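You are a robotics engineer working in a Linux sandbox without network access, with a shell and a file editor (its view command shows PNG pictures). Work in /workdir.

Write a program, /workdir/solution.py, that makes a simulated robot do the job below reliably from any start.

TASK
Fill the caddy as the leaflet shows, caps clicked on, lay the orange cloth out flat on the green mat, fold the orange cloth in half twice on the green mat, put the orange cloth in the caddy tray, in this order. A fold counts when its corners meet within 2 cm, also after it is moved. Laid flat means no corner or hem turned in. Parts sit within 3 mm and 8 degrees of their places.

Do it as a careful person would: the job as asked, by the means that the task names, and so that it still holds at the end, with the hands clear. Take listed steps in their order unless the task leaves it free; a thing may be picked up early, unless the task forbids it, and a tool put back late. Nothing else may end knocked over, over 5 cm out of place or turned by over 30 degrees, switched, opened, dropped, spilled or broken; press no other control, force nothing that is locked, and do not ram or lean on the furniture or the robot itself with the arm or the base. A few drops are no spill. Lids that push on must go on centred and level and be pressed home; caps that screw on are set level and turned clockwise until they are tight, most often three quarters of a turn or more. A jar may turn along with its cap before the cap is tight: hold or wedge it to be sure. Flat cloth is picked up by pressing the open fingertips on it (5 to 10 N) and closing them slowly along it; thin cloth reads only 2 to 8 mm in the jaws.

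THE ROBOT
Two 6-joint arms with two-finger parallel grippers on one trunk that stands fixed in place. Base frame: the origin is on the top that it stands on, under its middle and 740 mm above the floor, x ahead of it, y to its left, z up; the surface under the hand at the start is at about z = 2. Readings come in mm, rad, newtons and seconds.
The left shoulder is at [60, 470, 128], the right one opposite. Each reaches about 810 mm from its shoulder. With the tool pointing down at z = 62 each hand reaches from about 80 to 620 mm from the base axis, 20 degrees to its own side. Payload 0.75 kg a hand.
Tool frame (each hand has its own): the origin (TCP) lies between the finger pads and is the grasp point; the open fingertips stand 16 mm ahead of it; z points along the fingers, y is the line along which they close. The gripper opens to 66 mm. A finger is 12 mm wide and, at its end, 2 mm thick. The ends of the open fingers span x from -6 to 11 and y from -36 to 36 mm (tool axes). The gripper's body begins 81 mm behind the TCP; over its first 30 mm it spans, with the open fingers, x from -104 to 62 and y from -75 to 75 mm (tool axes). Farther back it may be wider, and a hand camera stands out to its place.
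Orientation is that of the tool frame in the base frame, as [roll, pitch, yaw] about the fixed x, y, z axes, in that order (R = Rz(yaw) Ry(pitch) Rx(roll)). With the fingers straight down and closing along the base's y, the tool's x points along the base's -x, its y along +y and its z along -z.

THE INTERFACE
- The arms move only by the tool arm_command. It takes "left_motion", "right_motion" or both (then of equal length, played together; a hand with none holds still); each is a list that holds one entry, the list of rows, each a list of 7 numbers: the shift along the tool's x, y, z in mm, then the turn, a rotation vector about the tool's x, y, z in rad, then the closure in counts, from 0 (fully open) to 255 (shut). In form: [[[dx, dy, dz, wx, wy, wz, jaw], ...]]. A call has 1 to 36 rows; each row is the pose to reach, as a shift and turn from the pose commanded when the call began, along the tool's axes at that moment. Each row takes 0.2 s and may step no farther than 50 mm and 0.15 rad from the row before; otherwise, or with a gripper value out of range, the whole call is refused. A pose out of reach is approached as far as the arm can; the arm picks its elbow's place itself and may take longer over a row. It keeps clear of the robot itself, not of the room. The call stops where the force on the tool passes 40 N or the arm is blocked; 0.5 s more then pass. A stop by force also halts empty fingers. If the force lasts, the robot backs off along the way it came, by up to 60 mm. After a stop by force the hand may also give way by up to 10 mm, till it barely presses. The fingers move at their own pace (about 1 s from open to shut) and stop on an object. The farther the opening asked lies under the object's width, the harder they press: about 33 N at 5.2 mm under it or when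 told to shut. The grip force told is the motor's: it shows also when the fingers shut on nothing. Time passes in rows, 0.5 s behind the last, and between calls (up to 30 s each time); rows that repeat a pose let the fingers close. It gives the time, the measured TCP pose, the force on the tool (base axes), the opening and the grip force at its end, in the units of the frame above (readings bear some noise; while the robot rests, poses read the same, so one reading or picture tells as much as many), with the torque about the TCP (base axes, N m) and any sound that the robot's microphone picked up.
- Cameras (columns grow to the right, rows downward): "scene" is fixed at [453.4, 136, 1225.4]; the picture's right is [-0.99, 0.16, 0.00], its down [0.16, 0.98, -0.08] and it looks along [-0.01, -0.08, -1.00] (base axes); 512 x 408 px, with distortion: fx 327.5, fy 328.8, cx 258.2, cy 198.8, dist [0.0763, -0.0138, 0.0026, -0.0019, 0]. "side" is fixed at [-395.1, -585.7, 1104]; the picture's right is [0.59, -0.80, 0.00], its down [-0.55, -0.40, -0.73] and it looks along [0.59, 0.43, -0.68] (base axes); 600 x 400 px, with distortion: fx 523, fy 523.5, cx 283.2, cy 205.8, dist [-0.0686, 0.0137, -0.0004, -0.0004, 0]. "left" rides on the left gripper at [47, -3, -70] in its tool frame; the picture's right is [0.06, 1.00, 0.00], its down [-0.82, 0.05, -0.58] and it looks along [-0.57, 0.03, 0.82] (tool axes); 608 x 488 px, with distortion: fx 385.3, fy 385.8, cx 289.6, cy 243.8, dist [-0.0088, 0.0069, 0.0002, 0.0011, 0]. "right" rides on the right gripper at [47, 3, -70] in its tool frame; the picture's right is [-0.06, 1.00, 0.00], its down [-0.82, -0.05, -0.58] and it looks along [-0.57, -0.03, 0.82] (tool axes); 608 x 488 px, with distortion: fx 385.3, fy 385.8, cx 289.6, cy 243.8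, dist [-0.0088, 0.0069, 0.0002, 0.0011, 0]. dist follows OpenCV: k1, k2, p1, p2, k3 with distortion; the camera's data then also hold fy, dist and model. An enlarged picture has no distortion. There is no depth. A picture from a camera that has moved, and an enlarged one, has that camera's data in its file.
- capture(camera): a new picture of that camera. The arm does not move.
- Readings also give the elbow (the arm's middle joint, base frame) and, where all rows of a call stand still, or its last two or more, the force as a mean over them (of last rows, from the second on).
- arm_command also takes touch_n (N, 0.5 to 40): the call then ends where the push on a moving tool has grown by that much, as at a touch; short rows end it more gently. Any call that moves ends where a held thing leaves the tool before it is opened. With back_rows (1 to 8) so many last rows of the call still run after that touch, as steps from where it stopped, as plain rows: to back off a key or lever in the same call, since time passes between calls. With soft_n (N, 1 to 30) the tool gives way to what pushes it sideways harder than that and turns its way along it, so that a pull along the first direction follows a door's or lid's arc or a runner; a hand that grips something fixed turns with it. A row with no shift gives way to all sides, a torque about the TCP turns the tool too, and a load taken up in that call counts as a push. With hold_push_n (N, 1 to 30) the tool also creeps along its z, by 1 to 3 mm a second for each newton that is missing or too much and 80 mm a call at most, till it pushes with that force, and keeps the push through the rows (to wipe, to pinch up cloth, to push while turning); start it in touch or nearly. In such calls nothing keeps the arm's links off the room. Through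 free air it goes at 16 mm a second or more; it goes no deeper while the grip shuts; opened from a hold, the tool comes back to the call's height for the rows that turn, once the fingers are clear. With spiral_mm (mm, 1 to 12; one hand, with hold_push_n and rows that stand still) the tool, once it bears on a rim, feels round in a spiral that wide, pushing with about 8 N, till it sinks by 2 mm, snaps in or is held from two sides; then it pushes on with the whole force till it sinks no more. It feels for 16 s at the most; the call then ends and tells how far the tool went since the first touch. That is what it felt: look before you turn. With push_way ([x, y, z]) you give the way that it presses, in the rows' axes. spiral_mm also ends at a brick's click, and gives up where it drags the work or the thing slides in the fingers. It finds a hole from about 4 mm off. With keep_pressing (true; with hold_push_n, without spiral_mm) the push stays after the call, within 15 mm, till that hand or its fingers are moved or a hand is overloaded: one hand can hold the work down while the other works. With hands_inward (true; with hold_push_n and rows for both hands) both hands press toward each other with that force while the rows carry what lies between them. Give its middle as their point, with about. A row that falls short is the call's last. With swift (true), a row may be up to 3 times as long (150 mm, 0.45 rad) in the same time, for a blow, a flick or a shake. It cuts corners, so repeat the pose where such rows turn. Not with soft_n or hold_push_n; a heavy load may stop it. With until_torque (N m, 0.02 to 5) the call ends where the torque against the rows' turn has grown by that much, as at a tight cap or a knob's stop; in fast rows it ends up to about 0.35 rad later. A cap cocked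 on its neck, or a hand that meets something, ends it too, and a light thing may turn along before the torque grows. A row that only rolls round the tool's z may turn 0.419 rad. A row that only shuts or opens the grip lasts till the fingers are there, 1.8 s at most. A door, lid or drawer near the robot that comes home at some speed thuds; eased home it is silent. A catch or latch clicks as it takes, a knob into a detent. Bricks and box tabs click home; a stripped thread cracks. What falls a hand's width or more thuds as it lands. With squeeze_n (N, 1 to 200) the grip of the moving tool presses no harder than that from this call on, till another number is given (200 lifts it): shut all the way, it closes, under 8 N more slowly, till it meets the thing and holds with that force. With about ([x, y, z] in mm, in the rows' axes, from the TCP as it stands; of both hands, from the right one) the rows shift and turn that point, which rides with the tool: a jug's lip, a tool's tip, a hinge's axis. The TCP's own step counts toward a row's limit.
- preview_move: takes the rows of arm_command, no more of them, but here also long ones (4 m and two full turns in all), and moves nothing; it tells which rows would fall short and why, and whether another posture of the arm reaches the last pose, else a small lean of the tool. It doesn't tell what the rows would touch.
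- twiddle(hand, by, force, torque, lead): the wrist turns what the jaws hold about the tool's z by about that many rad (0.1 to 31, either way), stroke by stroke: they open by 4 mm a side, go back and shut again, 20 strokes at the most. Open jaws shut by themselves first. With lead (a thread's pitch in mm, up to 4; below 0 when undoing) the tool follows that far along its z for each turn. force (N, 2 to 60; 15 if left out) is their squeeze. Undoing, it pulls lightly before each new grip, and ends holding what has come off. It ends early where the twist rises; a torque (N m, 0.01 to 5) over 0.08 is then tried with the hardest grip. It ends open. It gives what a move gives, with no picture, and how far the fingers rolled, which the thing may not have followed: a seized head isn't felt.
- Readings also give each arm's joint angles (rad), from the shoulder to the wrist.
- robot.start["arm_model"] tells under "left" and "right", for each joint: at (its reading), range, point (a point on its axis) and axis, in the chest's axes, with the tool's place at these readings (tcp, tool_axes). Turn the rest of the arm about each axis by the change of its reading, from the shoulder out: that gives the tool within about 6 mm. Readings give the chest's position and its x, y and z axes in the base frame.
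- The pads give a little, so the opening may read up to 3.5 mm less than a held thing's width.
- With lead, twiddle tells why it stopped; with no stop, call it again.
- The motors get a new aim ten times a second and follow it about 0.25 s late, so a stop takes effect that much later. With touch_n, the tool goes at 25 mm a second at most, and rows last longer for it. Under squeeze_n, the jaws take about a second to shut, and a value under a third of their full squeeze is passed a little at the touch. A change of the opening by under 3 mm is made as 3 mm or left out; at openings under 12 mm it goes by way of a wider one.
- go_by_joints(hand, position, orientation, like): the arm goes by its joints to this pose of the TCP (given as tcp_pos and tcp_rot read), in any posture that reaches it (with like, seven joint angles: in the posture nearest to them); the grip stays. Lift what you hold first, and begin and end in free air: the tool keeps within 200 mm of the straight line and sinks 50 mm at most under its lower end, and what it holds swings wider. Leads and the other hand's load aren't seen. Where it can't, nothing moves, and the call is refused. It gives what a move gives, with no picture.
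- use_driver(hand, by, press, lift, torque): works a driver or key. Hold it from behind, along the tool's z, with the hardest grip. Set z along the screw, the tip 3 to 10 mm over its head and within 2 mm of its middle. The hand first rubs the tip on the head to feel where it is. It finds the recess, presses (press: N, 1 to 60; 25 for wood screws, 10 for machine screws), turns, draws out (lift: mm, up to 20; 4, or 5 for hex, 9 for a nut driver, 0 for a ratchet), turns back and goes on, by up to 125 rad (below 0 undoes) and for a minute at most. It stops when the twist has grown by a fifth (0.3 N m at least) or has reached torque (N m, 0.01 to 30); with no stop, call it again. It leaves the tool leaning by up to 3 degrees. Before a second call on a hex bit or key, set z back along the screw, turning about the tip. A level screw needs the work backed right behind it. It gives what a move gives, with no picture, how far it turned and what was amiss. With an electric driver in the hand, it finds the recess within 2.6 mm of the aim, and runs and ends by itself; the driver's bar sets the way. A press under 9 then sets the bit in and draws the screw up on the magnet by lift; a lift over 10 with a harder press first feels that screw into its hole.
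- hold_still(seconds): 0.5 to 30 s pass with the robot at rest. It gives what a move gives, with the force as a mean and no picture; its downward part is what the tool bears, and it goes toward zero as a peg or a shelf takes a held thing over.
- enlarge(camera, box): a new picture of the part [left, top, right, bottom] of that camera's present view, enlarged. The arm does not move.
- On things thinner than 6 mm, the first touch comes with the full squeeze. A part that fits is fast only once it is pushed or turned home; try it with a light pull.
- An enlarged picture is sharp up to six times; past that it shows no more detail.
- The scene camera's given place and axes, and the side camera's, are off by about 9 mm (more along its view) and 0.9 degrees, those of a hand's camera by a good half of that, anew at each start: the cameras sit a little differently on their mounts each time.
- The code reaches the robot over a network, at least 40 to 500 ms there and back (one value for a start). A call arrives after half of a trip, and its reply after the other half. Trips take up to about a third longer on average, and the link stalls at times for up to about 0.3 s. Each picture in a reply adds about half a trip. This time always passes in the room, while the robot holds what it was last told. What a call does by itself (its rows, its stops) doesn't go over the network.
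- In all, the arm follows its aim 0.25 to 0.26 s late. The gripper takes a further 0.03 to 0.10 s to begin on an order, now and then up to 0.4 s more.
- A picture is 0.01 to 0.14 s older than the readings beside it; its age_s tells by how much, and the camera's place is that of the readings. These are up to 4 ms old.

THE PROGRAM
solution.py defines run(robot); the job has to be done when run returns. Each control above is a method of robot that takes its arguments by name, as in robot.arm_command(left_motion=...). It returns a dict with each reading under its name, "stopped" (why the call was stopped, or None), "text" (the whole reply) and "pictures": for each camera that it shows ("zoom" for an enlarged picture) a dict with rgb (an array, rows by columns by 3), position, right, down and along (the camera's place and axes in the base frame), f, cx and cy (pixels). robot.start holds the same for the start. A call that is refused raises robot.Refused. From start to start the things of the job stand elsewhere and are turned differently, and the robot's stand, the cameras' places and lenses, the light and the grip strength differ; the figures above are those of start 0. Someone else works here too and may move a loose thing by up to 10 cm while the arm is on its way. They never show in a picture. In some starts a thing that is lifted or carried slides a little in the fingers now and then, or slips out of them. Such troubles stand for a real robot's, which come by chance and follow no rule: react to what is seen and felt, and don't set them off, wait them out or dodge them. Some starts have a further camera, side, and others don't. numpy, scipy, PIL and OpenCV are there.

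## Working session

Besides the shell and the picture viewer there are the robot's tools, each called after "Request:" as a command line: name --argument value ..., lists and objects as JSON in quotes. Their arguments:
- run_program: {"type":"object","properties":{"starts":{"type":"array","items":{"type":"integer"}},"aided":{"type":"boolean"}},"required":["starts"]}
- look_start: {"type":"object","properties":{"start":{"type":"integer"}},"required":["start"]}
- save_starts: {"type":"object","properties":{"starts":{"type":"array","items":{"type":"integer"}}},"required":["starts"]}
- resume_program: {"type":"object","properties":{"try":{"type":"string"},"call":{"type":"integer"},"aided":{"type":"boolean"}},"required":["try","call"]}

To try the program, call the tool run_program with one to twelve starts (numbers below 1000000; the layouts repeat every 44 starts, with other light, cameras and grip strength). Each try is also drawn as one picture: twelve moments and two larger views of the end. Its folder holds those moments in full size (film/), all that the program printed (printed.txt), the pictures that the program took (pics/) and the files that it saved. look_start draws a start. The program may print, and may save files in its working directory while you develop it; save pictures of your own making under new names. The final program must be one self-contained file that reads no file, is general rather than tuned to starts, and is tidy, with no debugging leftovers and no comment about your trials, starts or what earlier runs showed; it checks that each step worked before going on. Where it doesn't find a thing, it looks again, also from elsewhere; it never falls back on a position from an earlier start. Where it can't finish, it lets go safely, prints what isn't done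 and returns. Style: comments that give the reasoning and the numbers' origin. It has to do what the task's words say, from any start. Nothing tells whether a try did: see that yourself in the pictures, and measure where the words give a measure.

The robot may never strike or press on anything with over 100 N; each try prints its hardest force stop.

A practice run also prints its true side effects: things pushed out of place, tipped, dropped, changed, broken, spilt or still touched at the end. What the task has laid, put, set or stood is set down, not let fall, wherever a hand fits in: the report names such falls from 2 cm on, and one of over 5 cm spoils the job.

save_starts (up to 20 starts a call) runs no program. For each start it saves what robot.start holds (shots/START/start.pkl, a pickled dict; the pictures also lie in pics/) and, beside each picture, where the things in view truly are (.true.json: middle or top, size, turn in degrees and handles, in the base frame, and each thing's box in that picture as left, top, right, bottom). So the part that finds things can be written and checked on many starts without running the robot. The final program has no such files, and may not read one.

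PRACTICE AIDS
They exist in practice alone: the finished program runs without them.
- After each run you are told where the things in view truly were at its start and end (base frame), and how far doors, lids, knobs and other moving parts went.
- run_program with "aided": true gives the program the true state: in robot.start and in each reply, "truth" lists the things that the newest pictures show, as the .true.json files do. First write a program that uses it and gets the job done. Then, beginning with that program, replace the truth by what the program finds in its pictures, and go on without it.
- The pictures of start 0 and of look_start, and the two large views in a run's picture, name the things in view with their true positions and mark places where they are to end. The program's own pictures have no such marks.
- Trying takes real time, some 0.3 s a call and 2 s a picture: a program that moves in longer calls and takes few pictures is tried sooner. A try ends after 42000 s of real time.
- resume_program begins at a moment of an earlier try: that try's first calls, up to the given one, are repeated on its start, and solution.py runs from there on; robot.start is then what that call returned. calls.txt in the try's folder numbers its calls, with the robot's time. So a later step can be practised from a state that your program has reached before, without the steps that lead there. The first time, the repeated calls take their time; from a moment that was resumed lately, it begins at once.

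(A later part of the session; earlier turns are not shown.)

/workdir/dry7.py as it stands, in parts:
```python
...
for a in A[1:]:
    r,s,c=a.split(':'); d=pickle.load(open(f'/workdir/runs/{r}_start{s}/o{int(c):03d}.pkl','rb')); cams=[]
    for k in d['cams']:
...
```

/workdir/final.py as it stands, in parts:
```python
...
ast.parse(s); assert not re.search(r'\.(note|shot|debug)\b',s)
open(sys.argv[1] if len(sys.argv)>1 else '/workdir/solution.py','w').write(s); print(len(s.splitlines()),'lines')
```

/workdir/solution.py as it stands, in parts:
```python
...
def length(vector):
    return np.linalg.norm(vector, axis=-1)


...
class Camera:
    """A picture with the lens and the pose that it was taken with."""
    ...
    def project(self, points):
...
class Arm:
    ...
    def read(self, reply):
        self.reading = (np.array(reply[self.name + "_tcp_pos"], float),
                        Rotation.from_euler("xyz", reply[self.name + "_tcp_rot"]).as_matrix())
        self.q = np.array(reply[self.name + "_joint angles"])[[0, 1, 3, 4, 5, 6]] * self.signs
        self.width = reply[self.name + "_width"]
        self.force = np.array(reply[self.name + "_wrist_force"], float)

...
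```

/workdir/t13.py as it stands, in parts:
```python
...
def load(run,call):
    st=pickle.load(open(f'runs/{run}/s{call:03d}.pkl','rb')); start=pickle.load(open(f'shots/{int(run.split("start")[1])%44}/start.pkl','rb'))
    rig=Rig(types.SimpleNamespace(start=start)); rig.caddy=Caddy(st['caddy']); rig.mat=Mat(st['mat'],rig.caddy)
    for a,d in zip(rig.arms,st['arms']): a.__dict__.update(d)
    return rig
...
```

```bash
cd /workdir && cat src/f_cloth.py
```

```text
# ---------------------------------------------------------------------------
# The cloth's outline on the table.
# ---------------------------------------------------------------------------

CLOTH_SIDE, CLOTH_TOP = 276.0, 3.0


def largest(mask):
    count, labels, stats, _ = cv2.connectedComponentsWithStats(mask.astype(np.uint8))
    return labels == 1 + np.argmax(stats[1:, cv2.CC_STAT_AREA]) if count > 1 else mask


def cloth_and_table(camera):
    """Where a picture shows the cloth, and where it shows the bare mat, table or caddy."""
    rgb = camera.rgb
    smooth = cv2.GaussianBlur(rgb.astype(np.float32), (0, 0), 0.7)
    cloth = grown(orange(rgb), 1) & (smooth[..., 0] > 1.12 * smooth[..., 1])
    cloth = binary_fill_holes(cv2.morphologyEx(cloth.astype(np.uint8), cv2.MORPH_OPEN, np.ones((2, 2))))
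    # The glossy fingers mirror the table's blue.
    return cloth, grown(green(rgb) | blue(rgb), 2) & ~cloth & ~grown(robot_mask(rgb) | camera.fingers, 3)


class Vertex:
    """A point where the outline turns outward.

    A free corner of the cloth is sharp and square, with straight hems; where a fold or a crumple
    makes the vertex, it seldom is all three.  `belief` tells from 0 to 1 how much it looks free.
    """

    def __init__(self, rim, place):
        nearest = np.argmin(length(rim - place))
        bend, middles, self.hems = min((self.sides(rim, nearest + k) for k in range(-8, 9, 2)), key=lambda s: s[0])
        steps = np.linalg.lstsq(self.hems.T * [1, -1], middles[1] - middles[0], rcond=None)[0]
        blunt = length(rim - middles[0] - steps[0] * self.hems[0]).min()
        skew = np.arcsin(np.clip(self.hems[0] @ self.hems[1], -1, 1))
        self.flaw = length([bend / 3, skew / 0.17, blunt / 3.5])
        self.place, self.belief = place, 1 / (1 + (self.flaw / 1.5) ** 4)
        self.outward = unit(place - rim[(nearest + np.arange(-40, 41)) % len(rim)].mean(0))

    def along_hem(self, side):
        """The way out along one hem: the one turned counter-clockwise from `outward` for side 1, the other for -1."""
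        angle = max(side * wrap(bearing(-hem) - bearing(self.outward)) for hem in self.hems)
        return turn(Z * side * np.clip(angle, 0.5, 1.05)) @ self.outward

    @staticmethod
    def sides(rim, index):
        """Lines along the rim from 5 to 32 mm on either side, and how far the rim strays from them."""
        points = rim[(index + np.outer([1, -1], np.arange(5, 32))) % len(rim)]
        middles, ways = points.mean(1), unit(points[:, 14:].mean(1) - points[:, :13].mean(1))
        return np.abs(np.cross(points - middles[:, None], ways[:, None])[..., 2]).max(1).sum(), middles, ways


class Outline:
    """The cloth's footprint, from pictures taken from several sides, in cells of 1 mm."""

    def __init__(self, cameras, around, half=330, z=CLOTH_TOP):
        self.cameras, self.origin = cameras, at_height(np.round(around) - half, z)
        size = (2 * half + 1,) * 2
        points = self.origin + np.stack([*np.indices(size), np.zeros(size)], -1)
        covered, bare = np.zeros((2, *size), bool)
        for camera in cameras:
            pixels = camera.project(points)
            for cells, mask in zip((covered, bare), cloth_and_table(camera)):
                cells |= sample(np.pad(mask, 1).astype(np.float32), pixels + 1) > 0.5
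        # What stands high seems to lie farther off, so only what no picture shows bare is counted.
        self.mask = largest(covered & ~bare & (points[..., 0] < 620))
        self.area = self.mask.sum()
        self.found = self.area > 400
        if self.found:
            self.middle = points[self.mask].mean(0)
            self.inside = distance_transform_edt(self.mask) - distance_transform_edt(~self.mask)
            contour = max(cv2.findContours(self.mask.astype(np.uint8), cv2.RETR_EXTERNAL, cv2.CHAIN_APPROX_NONE)[0], key=len)
            # So much of the rim has no bare table beside it: a finger or the picture's border cuts it.
            self.cut = self.world(contour[~grown(bare, 4)[contour[:, 0, 1], contour[:, 0, 0]]])
            rim = gaussian_filter1d(self.world(contour), 1.0, axis=0, mode="wrap")
            run = np.r_[0, np.cumsum(length(np.diff(rim, axis=0)))]
            self.rim = np.stack([np.interp(np.arange(run[-1]), run, rim[:, k]) for k in range(3)], -1)
            self.hull = self.world(cv2.approxPolyDP(cv2.convexHull(contour), 5.0, True))

    def world(self, contour):
        return self.origin + np.c_[contour[:, 0, ::-1], np.zeros(len(contour))]

    def vertices(self):
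        return [Vertex(self.rim, place) for place in self.hull]

    def depth(self, points):
        """How far these points lie inside the footprint."""
        return sample(self.inside, (np.asarray(points) - self.origin)[..., 1::-1])

    def box(self, along):
        """The smallest rectangle around the footprint: its axes, the first one nearest to `along`, and its size."""
        angle = np.radians(cv2.minAreaRect(self.rim[:, :2].astype(np.float32))[2])
        axes = turn(Z * (bearing(along) + wrap(4 * (angle - bearing(along))) / 4))
        return axes, np.ptp(self.rim @ axes[:, :2], axis=0)

    def corners(self, along):
        """The outermost points, seen along that way: far left, far right, near right, near left."""
        axes = self.box(along)[0]
        return np.array([self.farthest(axes @ way) for way in ([1, 1, 0], [1, -1, 0], [-1, -1, 0], [-1, 1, 0])])

    def farthest(self, way):
        return self.rim[np.argmax(self.rim @ way)]

    def squared(self, first, second):
        """Where the two sides meet that face these ways; that holds also if a finger hides the very corner."""
        near = self.rim[length(self.rim - self.farthest(first + second)) < 55]
        return first * (near @ first).max() + second * (near @ second).max() + self.origin[2] * Z

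    def edge(self, point, inward, within=30):
        """Where a line that comes in this way meets the cloth, near this point."""
        line = point + np.arange(-within, within, 0.5)[:, None] * inward
        inside = self.depth(line) > 0 if self.found else [True]
        if inside[0] or not np.any(inside):
            raise Setback("the cloth is not where it was")
        return line[np.argmax(inside)]

    def pinch_near(self, vertex, along, width, inset):
        """The spot nearest to a vertex where both fingertips, `width` apart, stand so far inside."""
        offsets = np.stack([*np.indices((61, 61)) * 2.0 - 60, np.zeros((61, 61))], -1).reshape(-1, 3)
        feet = np.array([a * width / 2 * along + b * 5 * np.cross(Z, along) for a in (-1, 1) for b in (-1, 1)])
        shortfall = np.maximum(0, inset - self.depth(vertex + offsets[:, None] + feet)).mean(1)
        return vertex + offsets[np.argmin(length(offsets) + 8 * shortfall)]


# ---------------------------------------------------------------------------
# Hands on the cloth.  A spot is where a hand's fingertips are, with the tool's axes.
# ---------------------------------------------------------------------------

PINCH_WIDTH, PINCH_FORCE = 36.0, 8.5
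DRAG_LAG = 6.0  # how far a pressed hand trails its command
HELD = 0.7  # the jaws read 2 mm or more on cloth, and 0 on nothing
HAND = np.vstack([HAND_BODY, finger_points(PINCH_WIDTH)])
# The tray's three walls, the block with the wells, and the parts that stand in them, as boxes in the caddy's axes.
FILLED_CADDY = [((-131, -100, 0), (-127, 100, 24)), ((-131, -100, 0), (65, -96, 24)), ((-131, 96, 0), (65, 100, 24)),
                ((65, -100, 0), (131, 100, 24)), ((86, -82, 0), (106, 0, 84)), ((76, -6, 0), (116, 34, 51)), ((80, 52, 0), (112, 84, 99))]


def tip_of(arm):
    return arm.pose[0] + arm.pose[1] @ TIP


def holds(arm):
    return arm.jaw == SHUT and arm.width > HELD


def yaw_along(way, near):
    """Of the two yaws at which the fingers close along this way, the one nearer to `near`."""
    return near + wrap(2 * (bearing(way) + np.pi / 2 - near)) / 2


def needed(pose):
    if not pose:
        raise Setback("a hand has no room there")
    return pose


def drawn_back(spot, distance):
    return tip_pose(spot[0] - distance * spot[1][:, 2], spot[1])


def apart(*poses):
    """Whether the two hands have room beside each other in these poses."""
    left, right = (place + HAND @ axes.T for place, axes in poses)
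    return length(poses[0][0] - poses[1][0]) > 330 or cKDTree(left).query(right)[0].min() > 18


class ClothHands:
    def __init__(self, rig):
        self.rig, self.mat = rig, rig.mat
        # The cloth is laid out as near to the robot's middle line as the mat allows.
        self.spot = self.mat.world([-20, min(-55 - self.mat.place[1], 58), CLOTH_TOP])
        self.along, self.left_way = self.mat.axes[:, 0], self.mat.axes[:, 1]
        self.tried = []  # where the cloth was held in vain since it was last laid
        self.busy = False  # whether the hands may still be at the cloth

    def note(self, *a):
        pass

    def gap(self, pose):
        """The room between a hand and the furniture, the caddy, and the parts that stand in its wells."""
        points = pose[0] + HAND @ pose[1].T
        own = self.rig.caddy.own(points)
        return min(room_gap(self.mat, points), *(box_gap(own, *box).min() for box in FILLED_CADDY))

    def hand_at(self, arm, tip, yaw, grounded=False, planning=False):
        """The pose with the fingertips at `tip`, leaning as little as reach and room ask; None if there is none.

        On the table the hand leans only about the line of its fingertips, so that both touch.
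        Plans leave some reach in hand for what a closer look may change.
        """
        own = arm.heading(tip)
        for elbow, lean in itertools.product((0.72, 0.55)[:2 - planning], np.arange(0, 0.61 if grounded else 1.01, 0.05)):
            axes = tool_axes(yaw, lean * np.sign(np.cos(yaw - own))) if grounded else tool_axes(own, lean, own - yaw)
            if arm.reaches(tip_pose(tip, axes), elbow) and self.gap(tip_pose(tip, axes)) > (8 if elbow > 0.7 else 3):
                return tip_pose(tip, axes)
        return None

    def eased(self, arm, tip, axes):
        """The pose with the fingertips at `tip`, leant away from the shoulder where the reach asks for it."""
        poses = [tip_pose(tip, turn(np.cross(level(arm.heading(tip)), Z) * lean) @ axes) for lean in np.arange(0, 0.71, 0.05)]
        return next((pose for pose in poses if arm.reaches(pose, 0.7)), poses[-1])

    def facing(self, arm, tip, axes):
        """A pose 100 mm from the spot, with that in the camera's view."""
        poses = [drawn_back((tip, turn(np.cross(level(arm.heading(tip)), Z) * lean) @ axes), 100) for lean in np.arange(0, 0.71, 0.05)]
        return next((pose for pose in poses if arm.reaches(pose, 0.7)), poses[-1])

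    def look(self, around, distance=470, whole=True):
        """The cloth's outline, seen from above by the hands that are free.

        They turn and look again while fingers hide a part of it, or of its part around that place.
        """
        rig, cameras = self.rig, []
        arms = [arm for arm in rig.arms if not holds(arm)]
        for spin in (0, 0.7, -0.7):
            views = {}
            for arm in arms:
                poses = (rig.view_of(arm, around, 0, lean, spin, distance, 0.15) for lean in np.arange(0.0, 0.9, 0.1))
                views[arm] = next((pose for pose in poses if arm.reaches(pose, 0.6)), rig.home(arm))
            rig.swing(views, jaws={arm: 0 for arm in arms})
            cameras += [rig.look(arm) for arm in arms]
            outline = Outline(cameras, around)
            if not outline.found or (whole | (length(outline.cut - around) < 90)).sum() < 8:
                break
        return outline

    def find(self, around):
        """Looks for the cloth there, and then all over the table."""
        for place in [around] + [self.mat.world([x, y, 0]) for x, y in ((0, -330), (0, 0), (-120, -200), (-50, 250))]:
            outline = self.look(place)
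            if outline.found and length(outline.middle - place) > 120:
                outline = self.look(outline.middle)
            if outline.area > 6000:
                return outline
        raise Trouble("the cloth was not found")

    def hover(self, poses):
        """Brings these hands to their poses, and any other empty one out of their way."""
        rig = self.rig
        if len(poses) == 1:
            rig.swing({arm: poses.get(arm) or rig.home(arm) for arm in rig.arms if not holds(arm)})
            return
        # The hands turn while they are well apart, and then come in straight.
        wide = {}
        for arm, (place, axes) in poses.items():
            options = [(place + share * unit(rig.home(arm)[0] - place), axes) for share in (90, 60, 30)]
            wide[arm] = next((pose for pose in options if arm.reaches(pose) and self.gap(pose) > 7), poses[arm])
        rig.swing({arm: rig.home(arm) for arm in rig.arms})
        rig.swing(wide)
        rig.move({arm: [pose] for arm, pose in poses.items()})

    def pressing(self, arms, force):
        """Options for a call that presses straight down.  Two hands can only press along their fingers."""
        return dict(hold_push_n=force, **({"push_way": (arms[0].aim[1].T @ -Z).tolist()} if len(arms) == 1 else {}))

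    def touch(self, spots, width, force):
        """Sets the fingertips on the cloth, so far apart."""
        rig, arms = self.rig, list(spots)
        rig.move({arm: [tip_pose(tip + 30 * Z, axes)] for arm, (tip, axes) in spots.items()},
                 jaws={arm: jaw_for(width) for arm in arms})
        rig.settle(arms, 1.5, 2)
        rig.move({arm: [tip_pose(tip + 4 * Z, axes)] for arm, (tip, axes) in spots.items()}, speed=60, free=False)
        rig.stay({arm: arm.jaw for arm in arms}, rows=3, **self.pressing(arms, force))

    def slide(self, orders, force, lag=DRAG_LAG):
        """Each hand shifts along the table in step with its slowly working fingers; orders are (shift, jaw)."""
        rows = {}
        for arm, (shift, jaw) in orders.items():
            before, arm.jaw = jaw_for(arm.width), jaw
            shares = (jaw_steps(arm, 6) - before) / (jaw - before) if abs(jaw - before) > 20 else np.linspace(0, 1, 7)[1:]
            ahead = lag * shift / max(length(shift), 1)
            rows[arm] = [tuple((place + ahead + share * shift, axes) for place, axes in (arm.reading, arm.aim)) for share in shares]
        self.rig.send(rows, gradually=True, **(self.pressing(list(orders), force) if force else {}))
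        for arm in orders:
            arm.goal, arm.target = arm.q, None

    def pinch(self, spots, width):
        """Gathers a ridge between the pressed fingertips."""
        self.touch(spots, width, PINCH_FORCE)
        self.slide({arm: (0 * Z, SHUT) for arm in spots}, PINCH_FORCE)
        self.note("pinch")

    @staticmethod
    def check_hold(arms):
        if not all(map(holds, arms)):
            raise Setback("the cloth slipped out")

    def wipings(self, arm, start, shift):
< truncated lines 291-500 >
...e * Z, turn(away * lean) @ left.pose[1])
                   for rise in (0, 20, 40, 60) for lean in (0, 0.25, 0.4, 0.55))
        return next((option for option in options if left.reaches(option) and self.gap(option) > 3
                     and all(apart(option, pose) for pose in poses)), None)

    def swing_top_layer(self, apex, pivot):
        """No picture tells which of two corners lies on top.  But a wipe takes only the top layer
        along, so the right hand swings that out beyond the other.  False if it has no room to."""
        arm = self.rig.right
        start, shift = apex + 55 * self.along + 3 * Z, 50 * np.cross(Z, unit(at_height(pivot - apex, 0)))
        for axes in itertools.islice(self.wipings(arm, start, shift), 9):
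            room = self.room_for([tip_pose(start + step, axes) for step in (0 * Z, shift, 80 * Z)])
            if room:
                self.rig.move({self.rig.left: [room]}, free=False)
                self.hover({arm: self.eased(arm, start + 80 * Z, axes)})
                self.touch({arm: (start, axes)}, 14, 4)
                self.slide({arm: (shift, arm.jaw)}, 4)
                self.lift([arm], 110)
                return True
        return False

    def take_apex(self, held, other):
        """The right hand lets its end of the triangle go, and pinches up the top layer's corner at the apex."""
        arm = self.rig.right
        self.release([other], 10)
        outline = self.look_closely((held.anchor + other.anchor) / 2 - 195 * self.along)
        apex = outline.farthest(-self.along)
        self.note("wipe", outline, [Vertex(outline.rim, apex)])
        if self.swing_top_layer(apex, held.anchor):
            outline = self.look_closely(apex + 20 * self.left_way)
        vertex = max(outline.vertices(), key=lambda v: v.place @ (0.35 * self.left_way - self.along) - 4 * min(v.flaw, 5))
        self.note("apex %.1f" % vertex.flaw, outline, [vertex])
        angle = wrap(bearing(self.left_way) - bearing(held.anchor - vertex.place))
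        pinch = needed(self.plan_pinch(arm, outline, vertex, vertex.along_hem(-1), angle))
        self.rig.move({held.arm: [needed(self.room_for([pinch.pose(0, True), pinch.open_pose(110, False)]))]}, free=False)
        self.take(outline, [pinch])
        return held, pinch

    def lay_paths(self, pinches, lead, span, scale=1.0):
        """Both hands' paths up to where the cloth hangs, out to `span`, and down to where it lies.

        The hands go the way `lead`, and the cloth follows them; `scale` is for a shorter one.
        """
        line, middle = pinches[0].anchor - pinches[1].anchor, (pinches[0].anchor + pinches[1].anchor) / 2
        angle = wrap(bearing(self.left_way) - bearing(line))
        left, right = (turn(Z * angle) @ p.beyond for p in pinches)
        # The hands use all the room between the easel and the robot.  The left one keeps to its
        # place beside the caddy, however far the right one goes out.
        start = self.spot - 200 * lead + (CLOTH_SIDE / 2 - left @ self.left_way) * self.left_way
        gathered = max(0, (left + right) @ lead / 2)
        end, scale = start + (scale * 372 - gathered) * lead, min(scale, 1 - gathered / CLOTH_SIDE)

        def held(left, share, distance):
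            places = left, left - distance * turn(Z * angle * share) @ unit(line)
            return [p.moved(place, angle * share) for p, place in zip(pinches, places)]

        stages, first = [], max(NARROWEST, length(line))
        for share in np.linspace(0, 1, 5):
            place = middle + (start - first / 2 * self.left_way - middle) * share + first / 2 * turn(Z * angle * share) @ unit(line)
            stages.append((held(place, share, first), min(305, 45 + 400 * share)))
        # The hem touches down with the hands at about 250 mm.  A flat descent there keeps it from turning under.
        stages += [(held(place, 1, span), height) for place, height in
                   ((start, 305), (start + 30 * scale * lead, 268 * scale), (start + 140 * scale * lead, 195 * scale), (end - 45 * lead, 30), (end, 24))]
        poses = [[needed(p.pose(height)) for p in pair] for pair, height in stages]
        paths = dict(zip(self.rig.arms, map(list, zip(*poses))))
        if pinches[0].planned_only:
            needed(all(apart(*pair) for pair in poses) and all(arm.follows(path) for arm, path in paths.items()))
        return paths, stages[-1][0]

    def lay(self, pinches, lead, scale=1.0):
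        """Hangs the cloth taut between the hands and lays it down.  Returns the pinches, still held just above the table."""
        rig = self.rig
        asked = max(NARROWEST, length(pinches[0].anchor - pinches[1].anchor))
        paths = self.lay_paths(pinches, lead, asked, scale)[0]
        rig.move({arm: path[:5] for arm, path in paths.items()}, speed=160, turning=0.8, rest=1, free=False)
        # The right hand steps outward until the hands no longer get apart: then the cloth is taut.
        span = first = length(tip_of(rig.left) - tip_of(rig.right))
        while asked < 322:
            asked += 15
            rig.move({rig.right: [self.lay_paths(pinches, lead, asked, scale)[0][rig.right][5]]}, free=False)
            before, span = span, length(tip_of(rig.left) - tip_of(rig.right))
            if span - before < 8:
                break
        self.note("taut %.0f from %.0f asked %.0f F%.0f" % (span, first, asked, rig.right.force[1] - rig.left.force[1]))
        self.check_hold(rig.arms)
        paths, ends = self.lay_paths(pinches, lead, span + 2, scale)
        rig.move({arm: path[6:] for arm, path in paths.items()}, speed=140, free=False)
        self.note("laid")
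        self.check_hold(rig.arms)
        self.tried = []
        return ends

    def open_up(self, outline):
        """Lays the cloth out, however it lies."""
        held = self.lay(self.take_opposite(outline), self.along, 0.75)
        # Hands that got less far apart hold no opposite corners, and what they have laid has no apex.
        if length(held[0].anchor - held[1].anchor) > CLOTH_SIDE + 14:
            held = self.lay(self.take_apex(*held), -self.along)
        self.release(held)

    def lay_again(self, outline):
        """Lays an open cloth anew from two clean neighbouring corners; False if the hands find no such pair."""
        offers = []
        for pair in itertools.permutations(outline.vertices(), 2):
            line = pair[0].place - pair[1].place
            angle, aside = wrap(bearing(self.left_way) - bearing(line)), np.cross(Z, unit(line))
            aside *= np.sign((pair[0].place - outline.middle) @ aside)
            # No cloth lies beyond the line between neighbours.
            if (225 < length(line) < 290 and abs(angle) < 2.0 and max(v.flaw for v in pair) < 2.3 and sum(v.flaw for v in pair) < 3.3
                    and ((outline.rim - pair[0].place) @ aside).max() < 20
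                    and not any(length(v.place - place) < 25 for v in pair for place in self.tried)):
                cost = pair[0].flaw + pair[1].flaw + abs(angle) / 2 + (CLOTH_SIDE - length(line)) / 20
                # A pinch along the hem between the hands tends to roll the side hem under, so it is the second choice.
                for hems in itertools.product((1, -1), repeat=2):
                    offers.append((cost + hems.count(-1), pair, np.sign(np.cross(line, aside)[2]) * np.array([1, -1]) * hems, angle, aside))
        for _, pair, sides, angle, aside in sorted(offers, key=lambda offer: offer[0]):
            pinches = [self.plan_pinch(arm, outline, vertex, vertex.along_hem(side), angle)
                       for arm, vertex, side in zip(self.rig.arms, pair, sides)]
            # The same face stays up.
            lead = self.along * np.sign(turn(Z * angle) @ aside @ self.along)
            try:
                needed(all(pinches) and all(apart(*poses) for poses in itertools.product(
                    *((p.open_pose(), p.pose(0, True), p.open_pose(110, False)) for p in pinches))))
                self.lay_paths(pinches, lead, length(pinches[0].anchor - pinches[1].anchor))
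            except Setback:
                continue
            self.note("pair 0", outline, pair)
            self.take(outline, pinches)
            self.release(self.lay(pinches, lead))
            return True
        return False

    def stroke(self, outline, sign, least):
        """Presses on both far corners (sign 1) or both near ones, and draws them to their places, or beyond.

        That straightens their hem and the sides, and unrolls what is turned under at the other end.
        """
        rig, out = self.rig, sign * self.along
        corners = outline.corners(X)[[0, 1] if sign > 0 else [3, 2]]
        shifts = self.spot + CLOTH_SIDE / 2 * out + (CLOTH_SIDE / 2 + 4) * np.outer([1, -1], self.left_way) - corners
        shifts += out * max(0, least - (shifts @ out).mean())
        # Cloth can only be drawn: what the hands have in common sideways must not outweigh the pull.
        common, pull = shifts.mean(0) @ self.left_way, (shifts @ out).mean()
        shifts -= (common - np.clip(common, -pull / 2, pull / 2)) * self.left_way
        spots = {}
        for arm, corner, shift in zip(rig.arms, corners, shifts):
            options = []
            for spin in np.arange(-2.8, 2.81, 0.4):
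                yaw = arm.heading(corner) + spin
                tip = outline.pinch_near(corner, level(yaw + np.pi / 2), 14, 8)
                poses = [self.hand_at(arm, tip + step, yaw, True) for step in (0 * Z, 1.2 * shift, 70 * Z)]
                if all(poses) and self.gap(tip_pose(tip, poses[1][1])) > 5:
                    options.append((max(pose[1][2, 2] for pose in poses) + 0.02 * abs(spin), tip, poses[1][1]))
            spots[arm] = min(needed(options), key=lambda option: option[0])[1:]
        self.hover({arm: self.eased(arm, tip + 80 * Z, axes) for arm, (tip, axes) in spots.items()})
        self.touch(spots, 14, 4)
        self.slide({arm: (shift, arm.jaw) for arm, shift in zip(rig.arms, shifts)}, 4)
        self.note("stroked %s" % shifts[:, :2].round().tolist())
        self.lift(rig.arms, 110)

    def rub_out(self, outline, index, reach):
        """One hand pins the cloth down, and the other rubs outward over a corner whose very tip is turned in.

        Such a tip is jammed in its crease, and stays so when the cloth is only hung up or drawn along.
        """
        arm, other = self.rig.arms[::1 if index in (0, 3) else -1]
        out = outline.box(X)[0] @ unit([(1, 1, 0), (1, -1, 0), (-1, -1, 0), (-1, 1, 0)][index])
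        ahead = outline.rim @ out
        start = outline.rim[ahead > ahead.max() - 8].mean(0) - 15 * out
        pin = start - 220 * out
        spots = needed(next(({arm: (start, first), other: (pin, second)}
                             for first, second in itertools.product(self.wipings(arm, start, reach * out), self.wipings(other, pin, out))
                             if apart(tip_pose(start, first), tip_pose(pin, second))), None))
        self.hover({hand: self.eased(hand, tip + 80 * Z, axes) for hand, (tip, axes) in spots.items()})
        self.touch({other: spots[other]}, 0, 8)
        self.rig.stay({other: SHUT}, rows=6, keep_pressing=True, hold_push_n=22, push_way=(other.sinking_way() @ other.aim[1]).tolist())
        self.touch({arm: spots[arm]}, 0, 5)
        self.note("rubbing %s" % tip_of(arm).round())
        self.slide({arm: (reach * out, SHUT)}, 5)
        self.note("rubbed %s" % tip_of(arm).round())
        for hand in spots:
            self.lift([hand], 110)

    def in_place(self, outline, shortest):
        """Whether the corners are in their places on the mat, with the whole cloth between them."""
        corners = outline.corners(X)
        off = np.abs(self.mat.own(corners) - self.mat.own(self.spot))[:, :2] - CLOTH_SIDE / 2
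        return (outline.area > 0.96 * CLOTH_SIDE ** 2 and length(corners - np.roll(corners, 1, 0)).min() > shortest
                and np.all(np.abs(off) < [20, 32]) and np.all(np.abs(self.mat.own(corners)[:, :2]) < MAT_HALF))

    def flatten(self, around):
        """Returns the outline of the cloth, flat on the mat."""
        strokes = rubs = lays = sign = 0
        drawn = set()  # the blunt corners that the last stroke, at the other end, should have unrolled
        while self.rig.time < TIME_LIMIT:
            try:
                if self.busy:
                    self.let_go()
                outline = self.find(around)
                around, share, corners = outline.middle, outline.area / CLOTH_SIDE ** 2, outline.corners(X)
                sides = length(corners - np.roll(corners, 1, 0))
                blunt = {k for k, corner in enumerate(corners) if Vertex(outline.rim, corner).flaw > (CURLED if strokes + rubs > 1 else CLEAN)}
                self.note("square %.3f sides %s flaws %s off %s" % (share, sides.round(), np.round([Vertex(outline.rim, c).flaw for c in corners], 1), (around - self.spot)[:2].round()))
                # A low wrinkle that three strokes have left in a hem is put up with.
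                if not blunt and self.in_place(outline, CLOTH_SIDE - (9 if strokes < 3 else 16)):
                    return outline
                if rubs >= RUBS and len(blunt) == 1 and self.in_place(outline, CLOTH_SIDE - 22):
                    print("The tip of one corner of the cloth stays turned in.")
                    return outline
                stuck = [k for k in drawn if Vertex(outline.rim, corners[k]).flaw > CURLED]
                drawn, self.busy = set(), True
                if stuck and share > 0.92 and rubs < RUBS:
                    strokes, rubs = 0, rubs + 1
                    self.note("rub %d" % min(stuck), outline)
                    self.rub_out(outline, min(stuck), 34 + 8 * ((rubs - 1) % 3))
                elif (share > (0.82 if sides[1::2].mean() > 243 else 0.89) and length(around - self.spot) < 90
                      and strokes < (6 if share > 0.95 else 4)):
                    # The ends take turns, and the first is the one that has farther to go.  A hem
                    # that is turned under at the other end takes twice its width to unroll.
                    sign = -sign if strokes else np.sign((self.spot - around) @ self.along)
                    strokes, drawn = strokes + 1, blunt & ({2, 3} if sign > 0 else {0, 1})
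                    self.note("smooth", outline)
                    self.stroke(outline, sign, np.clip(2 * (CLOTH_SIDE - 4 - sides[::2].mean()), 36 if drawn else 8, 52))
                else:
                    strokes, lays, around = 0, lays + 1, self.spot
                    if lays > 2 or not self.lay_again(outline):
                        lays = 0
                        self.open_up(outline)
                self.busy = False
            except Setback as setback:
                self.note("setback %s" % setback)
                self.busy = True
        raise Trouble("there is no time left to lay the cloth out anew")
```

```bash
cd /workdir && cat src/devk.py src/dev.py | head -120; cat pc.py | head -30; python3 kl.py 063 60,61 'lifted|before|slid|clamped|over|open|stroke|off|box' | cut -c1-210 | head -50
```

```text
# ---- dev: cloth notes ----
def _cnote(self,tag,o=None,pair=()):
    rig=self.rig; r=rig.robot
    if 'orange cloth' in r.truth:
        c=r.truth['orange cloth']; C=tw(c['own_corners']); t=f"{C.round().astype(int).tolist()} {c['lies_open']} {c['top_z']}"
    else: C=np.zeros((4,3)); t=''
    extra=' '.join('c%d:%.0f/%.2f'%(np.argmin(length(C-v.place)),length(C-v.place).min(),v.belief) for v in pair)
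    print(f"K #{len(r.log)+DEV.get('base',0)} t={r.last.get('time_s',0):.0f} w={time.time()-r.t0:.0f} |{tag} {extra}| {[a.width for a in rig.arms]} |{t}")
    if o is not None and not DEV.get('dry'):
        n=len(r.log)+DEV.get('base',0); save_state()
        pickle.dump(dict(cams=[{k:v for k,v in c.__dict__.items() if k!="smooth"} for c in o.cameras],around=o.origin+330,C=C,mat=rig.mat.place,tag=tag,marks=[(v.place,v.place) for v in pair]),open(f'o{n:03d}.pkl','wb'))
ClothHands.note=_cnote
def _shot(self,tag,*arms):
    if DEV.get('shots',1):
        for a in arms: self.rig.picture(a)
    self.note(tag+' '+' '.join(str(tip_of(a).round().astype(int)).replace(' ',',') for a in self.rig.arms))
ClothHands.shot=_shot
_cn=ClothHands.note
def _cnote2(self,tag,o=None,pair=()):
    _cn(self,tag,o,pair)
    if tag.startswith('taut') and DEV.get('hangs') and not DEV.get('dry'):
        P=(tip_of(self.rig.left)+tip_of(self.rig.right))/2-120*Z
        film('side' if 'side' in self.rig.fixed_cameras else 'scene',P,220)
ClothHands.note=_cnote2
def _cnote3(self,tag,o=None,pair=()):
    _cnote2(self,tag,o,pair)
    if tag.startswith(('trail','pair','smooth')) and not DEV.get('dry') and time.time()-self.rig.robot.t0>DEV.get('cap',1e9): raise Trouble('dev cap')
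ClothHands.note=_cnote3


# ---- dev only ----
import builtins, pickle, time, traceback
np.set_printoptions(suppress=True,linewidth=200,precision=1)
def print(*a):
    with open('out.txt','a') as f: builtins.print(*a,file=f)
class Spy:
    def __init__(s,robot):
        s._r=robot; s.start=robot.start; s.Refused=robot.Refused; s.log=[]; s.t0=time.time(); s.last=robot.start; s.truth={}; s.npic=0; s.quiet=False
        s.note(robot.start); s.my=s.truth['green mat']['top'][1] if 'green mat' in s.truth else None
    def note(s,r):
        T=r.get('truth') or []
        for t in (T['things'] if isinstance(T,dict) else T): s.truth[t['name']]=t
    def __getattr__(s,k):
        f=getattr(s._r,k)
        def g(**kw):
            r=f(**kw); s.note(r)
            d={a:v for a,v in r.items() if a!='pictures'}; d.update(call=k,kw=kw,wall=time.time()-s.t0); s.log.append(d)
            if 'time_s' in r: s.last=r
            if k=='go_by_joints' and not s.quiet: print(f"  #{len(s.log)} t={r['time_s']} gbj {kw['hand']}",np.array(r[kw['hand']+'_tcp_pos'])-kw['position'],r['stopped'])
            if k=='arm_command' and not s.quiet:
                o={a:v for a,v in kw.items() if 'motion' not in a}
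                for h in ('left','right'):
                    if h+'_motion' in kw:
                        arm=getattr(DEV['rig'],h); arm.read(r); p=arm.pose[0]; m=kw[h+'_motion'][0]
                        print(f"  #{len(s.log)} t={r['time_s']} w={time.time()-s.t0:.0f} {h[0]} n={len(m)} jaw={m[-1][6]} p={p} err={(p-arm.target[0]) if arm.target else ''} F={r[h+'_wrist_force']} wd={r[h+'_width']} {o or ''}")
            if r.get('stopped'): print(f'     #{len(s.log)} TEXT',r['stopped'][:160])
            if 'heard' in r: print(f'     #{len(s.log)} SOUND',r['heard'])
            return r
        return g
DEV={}
def tw(p):
    """true base frame -> my frame"""
    rig=DEV['rig']; return rig.mat.world(np.array(p,float)-[374,rig.robot.my,0])
def tcloth(tag=''):
    c=DEV['rig'].robot.truth['orange cloth']; C=tw(c['own_corners'])
    if tag: print('  CLOTH',tag,C.round().astype(int).tolist(),c['lies_open'],c['top_z'])
    return C
def film(name,P,half=260):
    rig=DEV['rig']; r=rig.robot
    if name not in rig.fixed_cameras: return
    c=Camera(r.start['pictures'][name]); u=c.project(np.array(P,float)); k=half*c.focus[0]/c.depth(P); H,W=c.rgb.shape[:2]
    r.enlarge(camera=name,box=[int(v) for v in (max(0,u[0]-k*W/H),max(0,u[1]-k),min(W,u[0]+k*W/H),min(H,u[1]+k))])
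_lf=Rig.learn_from
def _learn_from(self,arm,camera):
    n=len(arm.sightings); c=_lf(self,arm,camera)
    if len(arm.sightings)>n:
        s=arm.sightings[-1][1]; d=s.change[:3]+np.cross(s.change[3:6],arm.pose[0]-s.camera.position)
        print(f'  #{len(self.robot.log)} sight {arm.name} n={s.count} share={s.share:.2f} tip moved {d} rot {length(s.change[3:6])*57.3:.2f}')
    else: print(f'  #{len(self.robot.log)} no sighting {arm.name}')
    return c
Rig.learn_from=_learn_from
def dev_run(robot,job):
    spy=Spy(robot); rig=DEV['rig']=Rig(spy)
    try: job(rig)
    except Exception: print(traceback.format_exc())
    finally: pickle.dump(spy.log,open('log.pkl','wb'))
def save_outline(o,tag,marks=()):
    """plan picture of an outline + its cameras, for offline work"""
    C=tcloth(); n=len(DEV['rig'].robot.log)+DEV.get('base',0); save_state()
    pickle.dump(dict(cams=[{k:v for k,v in c.__dict__.items() if k!="smooth"} for c in o.cameras],around=o.origin+330,C=C,mat=DEV['rig'].mat.place,tag=tag,marks=marks),open(f'o{n:03d}.pkl','wb'))
def save_state():
    rig=DEV['rig']; keep=lambda o,drop:{k:v for k,v in o.__dict__.items() if k not in drop}
    pickle.dump(dict(arms=[dict(keep(a,('sightings','lens')),sightings=[(q,dict(equations=s.equations,places=s.places,pose=(s.camera.position,s.camera.axes))) for q,s in a.sightings]) for a in rig.arms],
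        mat=rig.mat.place,anchor=rig.landmarks[0].place,caddy=rig.caddy.place,empty=rig.caddy.empty,my=rig.robot.my,truth=rig.robot.truth),open(f's{len(rig.robot.log)+DEV.get("base",0):03d}.pkl','wb'))
def resume_run(robot,job,run,call):
    import types
    st=pickle.load(open(f'/workdir/runs/{run}/s{call:03d}.pkl','rb')); import os; p=f'/workdir/runs/{run}/start.pkl'; start=pickle.load(open(p if os.path.exists(p) else f'/workdir/shots/{int(run.split("start")[1])%44}/start.pkl','rb'))
    spy=Spy(robot); spy.start=start; spy.truth=st['truth']; spy.my=st['my']; rig=DEV['rig']=Rig(spy); DEV['base']=call
    rig.caddy=Caddy(st['caddy']); rig.caddy.empty=st['empty']; rig.mat=Mat(st['mat'],rig.caddy); rig.mat.loose=.5; rig.surveyed=True; an=Caddy(st.get('anchor',st['caddy'])); an.stale=True; rig.landmarks=[an,rig.mat]
    for a,d in zip(rig.arms,st['arms']):
        a.__dict__.update(d); a.gains=d.get('gains'); a.sightings=[(q,types.SimpleNamespace(equations=s['equations'],places=s['places'],camera=a.lens.placed(*s['pose']))) for q,s in d['sightings']]
    try: job(rig)
    except Exception: print(traceback.format_exc())
    finally: pickle.dump(spy.log,open('log.pkl','wb'))
# pc.py COLS W run:start:call,call... : the program's own pictures by log index -> v/a.png
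import sys,glob,pickle,cv2,numpy as np
cols,W=int(sys.argv[1]),int(sys.argv[2]); ims=[]
for a in sys.argv[3:]:
    r,s,cs=a.split(':'); d=f'runs/{r}_start{s}'; log=pickle.load(open(d+'/log.pkl','rb'))
    caps=[i+1 for i,l in enumerate(log) if l['call'] in('capture','enlarge')]
    fs=[f for f in sorted(glob.glob(d+'/pics/*.png'),key=lambda f:int(f.split('/')[-1].split('_')[0])) if not f.split('/')[-1].startswith('000')]
    for c in cs.split(','):
        k=max(i for i,n in enumerate(caps) if n<=int(c)); im=cv2.imread(fs[k]); im=cv2.resize(im,(W,int(W*.8)),interpolation=cv2.INTER_AREA)
        cv2.putText(im,f'{s}:{caps[k]}',(4,16),0,.5,(255,255,255),1); ims.append(im)
while len(ims)%cols: ims.append(ims[0]*0)
cv2.imwrite('v/a.png',np.vstack([np.hstack(ims[i:i+cols]) for i in range(0,len(ims),cols)]))
60 
  #331 square 0.195 sides [ 69. 165.  76. 154.] flaws [1.7 5.1 4.9 9. ] off [   1. -337.] [65.7, 65.9] [[319,-388,1],[344,-496,1],[296,-419,37],[413,-312,1]] 0.2350.0
  #358 open [1.7, 44.1] [[254,-109,6],[422,-224,6],[256,-105,3],[403,62,7]] 0.4333.0
  #387 open [43.0, 44.5] [[170,-185,2],[437,-219,3],[470,51,8],[198,90,3]] 0.9910.0
  #396 square 0.969 sides [274. 265. 264. 273.] flaws [0.6 1.  2.2 0.8] off [-40. -10.] [65.9, 65.9] [[169,-181,2],[434,-217,3],[470,51,8],[198,90,3]] 0.9810.0
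  #406 stroked [[28.0, 33.0], [64.0, 12.0]] [13.2, 14.7] [[226,-198,4],[500,-201,3],[493,77,3],[216,72,3]] 0.997.0
  #412 square 0.981 sides [275. 271. 272. 267.] flaws [0.7 1.  0.3 0.5] off [ 1. -7.] [65.9, 65.9] [[227,-198,4],[500,-198,3],[493,79,7],[216,72,3]] 0.999.0
  #436 box [286. 147.] fill 0.942 hidden 48 [1.7, 65.5] [[223,-158,4],[495,-145,4],[504,-142,3],[226,-162,3]] 0.525.0
  #438 lifted [[497.0, -16.0], [504.0, -149.0], [226.0, -151.0]] [253,-51,,66] [,280,-195,,299] [1.7, 65.5] [[223,-148,4],[495,-145,4],[504,-142,3],[226,-154,3]] 0.4676.0
  #441 before [254,-52,,69] [237,-91,,35] [1.7, 65.5] [[223,-147,4],[495,-145,4],[504,-142,3],[226,-152,3]] 0.4678.0
  #443 slid [254,-52,,70] [272,-91,,34] [1.7, 65.3] [[228,-145,3],[495,-145,4],[504,-142,3],[230,-147,3]] 0.4579.0
  #446 slid [255,-52,,70] [,274,-120,,,35] [1.7, 65.5] [[239,-158,12],[495,-145,4],[504,-142,3],[247,-156,3]] 0.4580.0
  #448 clamped [254,-53,,71] [,256,-121,,,20] [1.7, 8.4] [[236,-167,34],[495,-145,4],[504,-142,3],[245,-154,12]] 0.4580.0
  #455 over [[484.0, -33.0], [472.0, -122.0]] [483,-36,,20] [,473,-119,,,16] [1.7, 7.6] [[478,-143,50],[493,-152,3],[502,-143,3],[458,-146,26]] 0.2550.0
  #457 open [489,-39,,25] [,491,-120,,,18] [21.6, 36.1] [[504,-152,3],[494,-152,3],[502,-143,3],[484,-159,19]] 0.2722.0
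  #459 stroke [490,-17,,32] [,523,-135,,,23] [21.6, 36.1] [[504,-152,3],[494,-152,3],[502,-143,3],[484,-159,19]] 0.2722.0
  #461 off [486,,-1,,92] [,522,-134,,109] [21.6, 36.1] [[504,-152,3],[494,-152,3],[502,-143,3],[484,-159,19]] 0.2722.0
  #466 box [138. 138.] fill 0.948 hidden 0 [65.5, 65.9] [[504,-152,3],[494,-152,3],[502,-143,3],[484,-159,19]] 0.2722.0
  #487 off [306,336,146] [,293,-398,,264] [29.8, 65.9] [[274,203,6],[268,206,6],[277,199,5],[263,225,21]] 0.2725.0
  #493 box [149. 143.] fill 0.945 hidden 0 [65.9, 65.9] [[274,203,6],[268,206,6],[277,199,5],[263,225,21]] 0.2725.0 DONE
61 
  #338 square 0.178 sides [ 80. 145.  60. 148.] flaws [1.1 2.6 7.9 4.3] off [ -54. -319.] [65.7, 66.0] [[282,-398,1],[370,-450,1],[298,-440,25],[309,-292,2]] 0.258.0
  #365 open [1.6, 43.9] [[258,-157,3],[524,-185,3],[468,0,3],[373,95,12]] 0.6940.0
  #396 open [44.2, 44.2] [[189,-194,1],[442,-139,3],[385,128,3],[280,45,3]] 0.7821.0
  #405 square 0.772 sides [172. 268. 258. 275.] flaws [0.3 0.6 0.8 2. ] off [-47.  17.] [65.8, 66.0] [[188,-194,1],[442,-139,3],[385,128,3],[281,45,3]] 0.7921.0
  #424 open [44.5, 43.6] [[262,-205,3],[537,-198,2],[495,72,3],[262,69,5]] 0.9322.0
  #430 square 0.915 sides [248. 267. 268. 269.] flaws [0.6 1.1 0.8 0.5] off [ 36. -10.] [66.0, 65.8] [[262,-205,3],[534,-196,3],[495,72,3],[262,69,5]] 0.9222.0
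  #439 stroked [[-46.0, 20.0], [-47.0, 5.0]] [13.7, 13.9] [[216,-194,3],[490,-194,3],[494,80,3],[222,87,3]] 1.08.0
  #448 square 0.975 sides [269. 267. 269. 272.] flaws [0.8 0.9 0.9 1.1] off [-1.  3.] [65.9, 65.8] [[216,-190,3],[488,-194,3],[493,80,3],[221,86,6]] 1.08.0
  #473 box [281. 143.] fill 0.969 hidden 36 [1.7, 66.0] [[216,-157,3],[487,-158,4],[495,-158,4],[223,-157,3]] 0.4921.0
  #475 lifted [[499.0, -32.0], [495.0, -162.0], [215.0, -145.0]] [252,-51,,68] [,278,-199,,302] [1.7, 66.0] [[214,-146,4],[486,-158,4],[494,-159,4],[220,-146,3]] 0.4578.0
  #481 before [254,-52,,72] [229,-84,,39] [1.7, 66.0] [[215,-145,3],[486,-158,4],[494,-159,4],[220,-144,3]] 0.4581.0
  #486 slid [254,-53,,73] [266,-88,,36] [1.7, 66.0] [[218,-146,3],[486,-158,4],[494,-159,4],[222,-139,3]] 0.4483.0
  #490 slid [254,-53,,73] [,263,-118,,,35] [1.7, 66.0] [[222,-154,15],[486,-158,4],[494,-159,4],[231,-143,5]] 0.4483.0
  #492 clamped [254,-53,,75] [,245,-115,,,21] [1.7, 1.6] [[222,-155,22],[486,-158,4],[494,-159,4],[220,-139,3]] 0.4484.0
  #498 before [254,-54,,76] [229,-86,,35] [1.7, 66.0] [[216,-147,4],[486,-158,4],[494,-159,4],[221,-137,3]] 0.4485.0
  #502 slid [255,-53,,76] [276,-89,,34] [1.7, 66.0] [[217,-149,8],[486,-158,4],[494,-159,4],[227,-130,3]] 0.4485.0
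  #504 slid [255,-53,,76] [,275,-115,,,34] [1.7, 66.0] [[224,-159,20],[486,-158,4],[494,-159,4],[243,-139,3]] 0.4486.0
  #506 clamped [253,-54,,77] [,256,-117,,,21] [1.7, 2.2] [[221,-163,33],[482,-158,4],[490,-159,4],[250,-125,3]] 0.4486.0
  #514 over [[485.0, -48.0], [455.0, -133.0]] [479,-51,,16] [,457,-129,,,17] [2.0, 2.3] [[454,-151,60],[489,-158,7],[489,-159,5],[438,-136,13]] 0.2460.0
  #516 open [492,-46,,25] [,476,-137,,,14] [21.8, 36.1] [[493,-172,31],[489,-159,5],[489,-159,4],[445,-148,19]] 0.2731.0
  #518 stroke [493,-20,,20] [,515,-155,,,17] [21.8, 36.1] [[504,-177,3],[489,-160,5],[489,-159,3],[486,-173,18]] 0.2819.0
  #520 off [494,,-6,,86] [,516,-156,,103] [21.8, 36.1] [[504,-177,3],[489,-160,5],[489,-159,3],[486,-173,18]] 0.2819.0
  #525 box [142. 148.] fill 0.934 hidden 0 [65.7, 66.0] [[504,-177,3],[489,-160,5],[489,-159,3],[486,-173,18]] 0.2819.0 The cloth has to be laid out again: the layers of the cloth do not lie on each other.
  #533 square 0.261 sides [145. 128. 139. 133.] flaws [1.9 0.8 0.5 0.8] off [ 84. -41.] [65.7, 66.0] [[504,-177,3],[489,-160,5],[489,-159,3],[486,-173,18]] 0.2819.0
  #556 open [1.8, 43.9] [[282,-124,3],[413,64,7],[246,-108,3],[434,-289,13]] 0.5433.0
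  #585 open [43.4, 44.2] [[464,50,3],[197,92,3],[173,-184,1],[435,-214,15]] 0.9715.0
  #594 square 0.944 sides [267. 262. 263. 268.] flaws [0.5 2.  3.3 1.2] off [-40. -11.] [66.0, 65.9] [[464,50,3],[198,91,5],[171,-178,1],[432,-213,14]] 0.9614.0
  #604 stroked [[33.0, 35.0], [59.0, 11.0]] [13.3, 13.4] [[491,73,3],[216,80,3],[221,-187,3],[490,-200,3]] 0.999.0
  #610 square 0.968 sides [270. 272. 268. 264.] flaws [1.1 2.  1.2 1.1] off [-2. -3.] [65.8, 66.0] [[490,77,3],[216,80,3],[221,-187,3],[490,-198,5]] 0.999.0
```

```bash
cd /workdir && cat > t42.py <<'E'
# t42.py run:start:call,... : crops round the open corner from the outline's own pictures, true corners marked
import sys,pickle,cv2,numpy as np,types
src=open('solution.py').read().split('# ---- dev only')[0]; exec(src)
ims=[]
for a in sys.argv[1:]:
    r,s,cs=a.split(':')
    for c in cs.split(','):
        o=pickle.load(open(f'runs/{r}_start{s}/o{int(c):03d}.pkl','rb')); C=o['C']; row=[]
        for d in o['cams'][:2]:
            cam=Camera.__new__(Camera); cam.__dict__.update(d); u=cam.project(C.mean(0)); k=45
            M=np.array([[4,0,180-4*u[0]],[0,4,180-4*u[1]]],float); im=cv2.warpAffine(cam.rgb[...,::-1].copy(),M,(360,360),flags=cv2.INTER_CUBIC)
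            for i,p in enumerate(cam.project(C)): cv2.circle(im,tuple(int(v) for v in M@[*p,1]),2,(255,255,255),-1)
            cv2.putText(im,f'{s}:{c} {max(length(C[i]-C[j]) for i in range(4) for j in range(4)):.0f}',(4,16),0,.5,(255,255,255),1); row.append(im)
        ims+=row
while len(ims)%4: ims.append(ims[0]*0)
cv2.imwrite('v/a.png',np.vstack([np.hstack(ims[i:i+4]) for i in range(0,len(ims),4)]))
E
python3 kl.py 063 all 'box' | grep -E '^[0-9]|box \[1' | cut -c1-50 | tr '\n' ' ' | cut -c1-1500
```

```text
43  The cloth has to be laid out again: the pinch    #672 box [146. 140.] fill 0.940 hidden 0 [65.9,    #699 box [146. 148.] fill 0.959 hidden 0 [65.9,  49    #513 box [146. 142.] fill 0.927 hidden 0 [65.5,  50    #446 box [140. 142.] fill 0.947 hidden 0 [65.5,    #472 box [147. 133.] fill 0.961 hidden 0 [65.8,  51    #586 box [146. 137.] fill 0.915 hidden 0 [65.6,  52    #550 box [142. 143.] fill 0.933 hidden 0 [66.0,    #765 box [146. 146.] fill 0.916 hidden 0 [65.7,  55    #574 box [138. 140.] fill 0.969 hidden 0 [65.8,    #600 box [146. 137.] fill 0.952 hidden 0 [65.8,  57    #529 box [137. 141.] fill 0.953 hidden 0 [65.8,    #555 box [146. 136.] fill 0.958 hidden 0 [65.5,  59    #463 box [141. 137.] fill 0.972 hidden 0 [66.0,    #488 box [156. 138.] fill 0.912 hidden 0 [66.0,  60    #466 box [138. 138.] fill 0.948 hidden 0 [65.5,    #493 box [149. 143.] fill 0.945 hidden 0 [65.9,  61    #525 box [142. 148.] fill 0.934 hidden 0 [65.7,    #704 box [143. 146.] fill 0.913 hidden 0 [65.5,  77  The cloth has to be laid out again: a move was   #603 box [137. 138.] fill 0.967 hidden 0 [65.8,    #630 box [145. 137.] fill 0.950 hidden 0 [65.5,  98  NOTDONE 0 
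```

```bash
cd /workdir && python3 t42.py 063:43:672 063:49:513 063:51:586 063:52:550,765 063:60:466 063:61:525 063:77:603 2>&1 | tail -3
```

```text
(no output)
```

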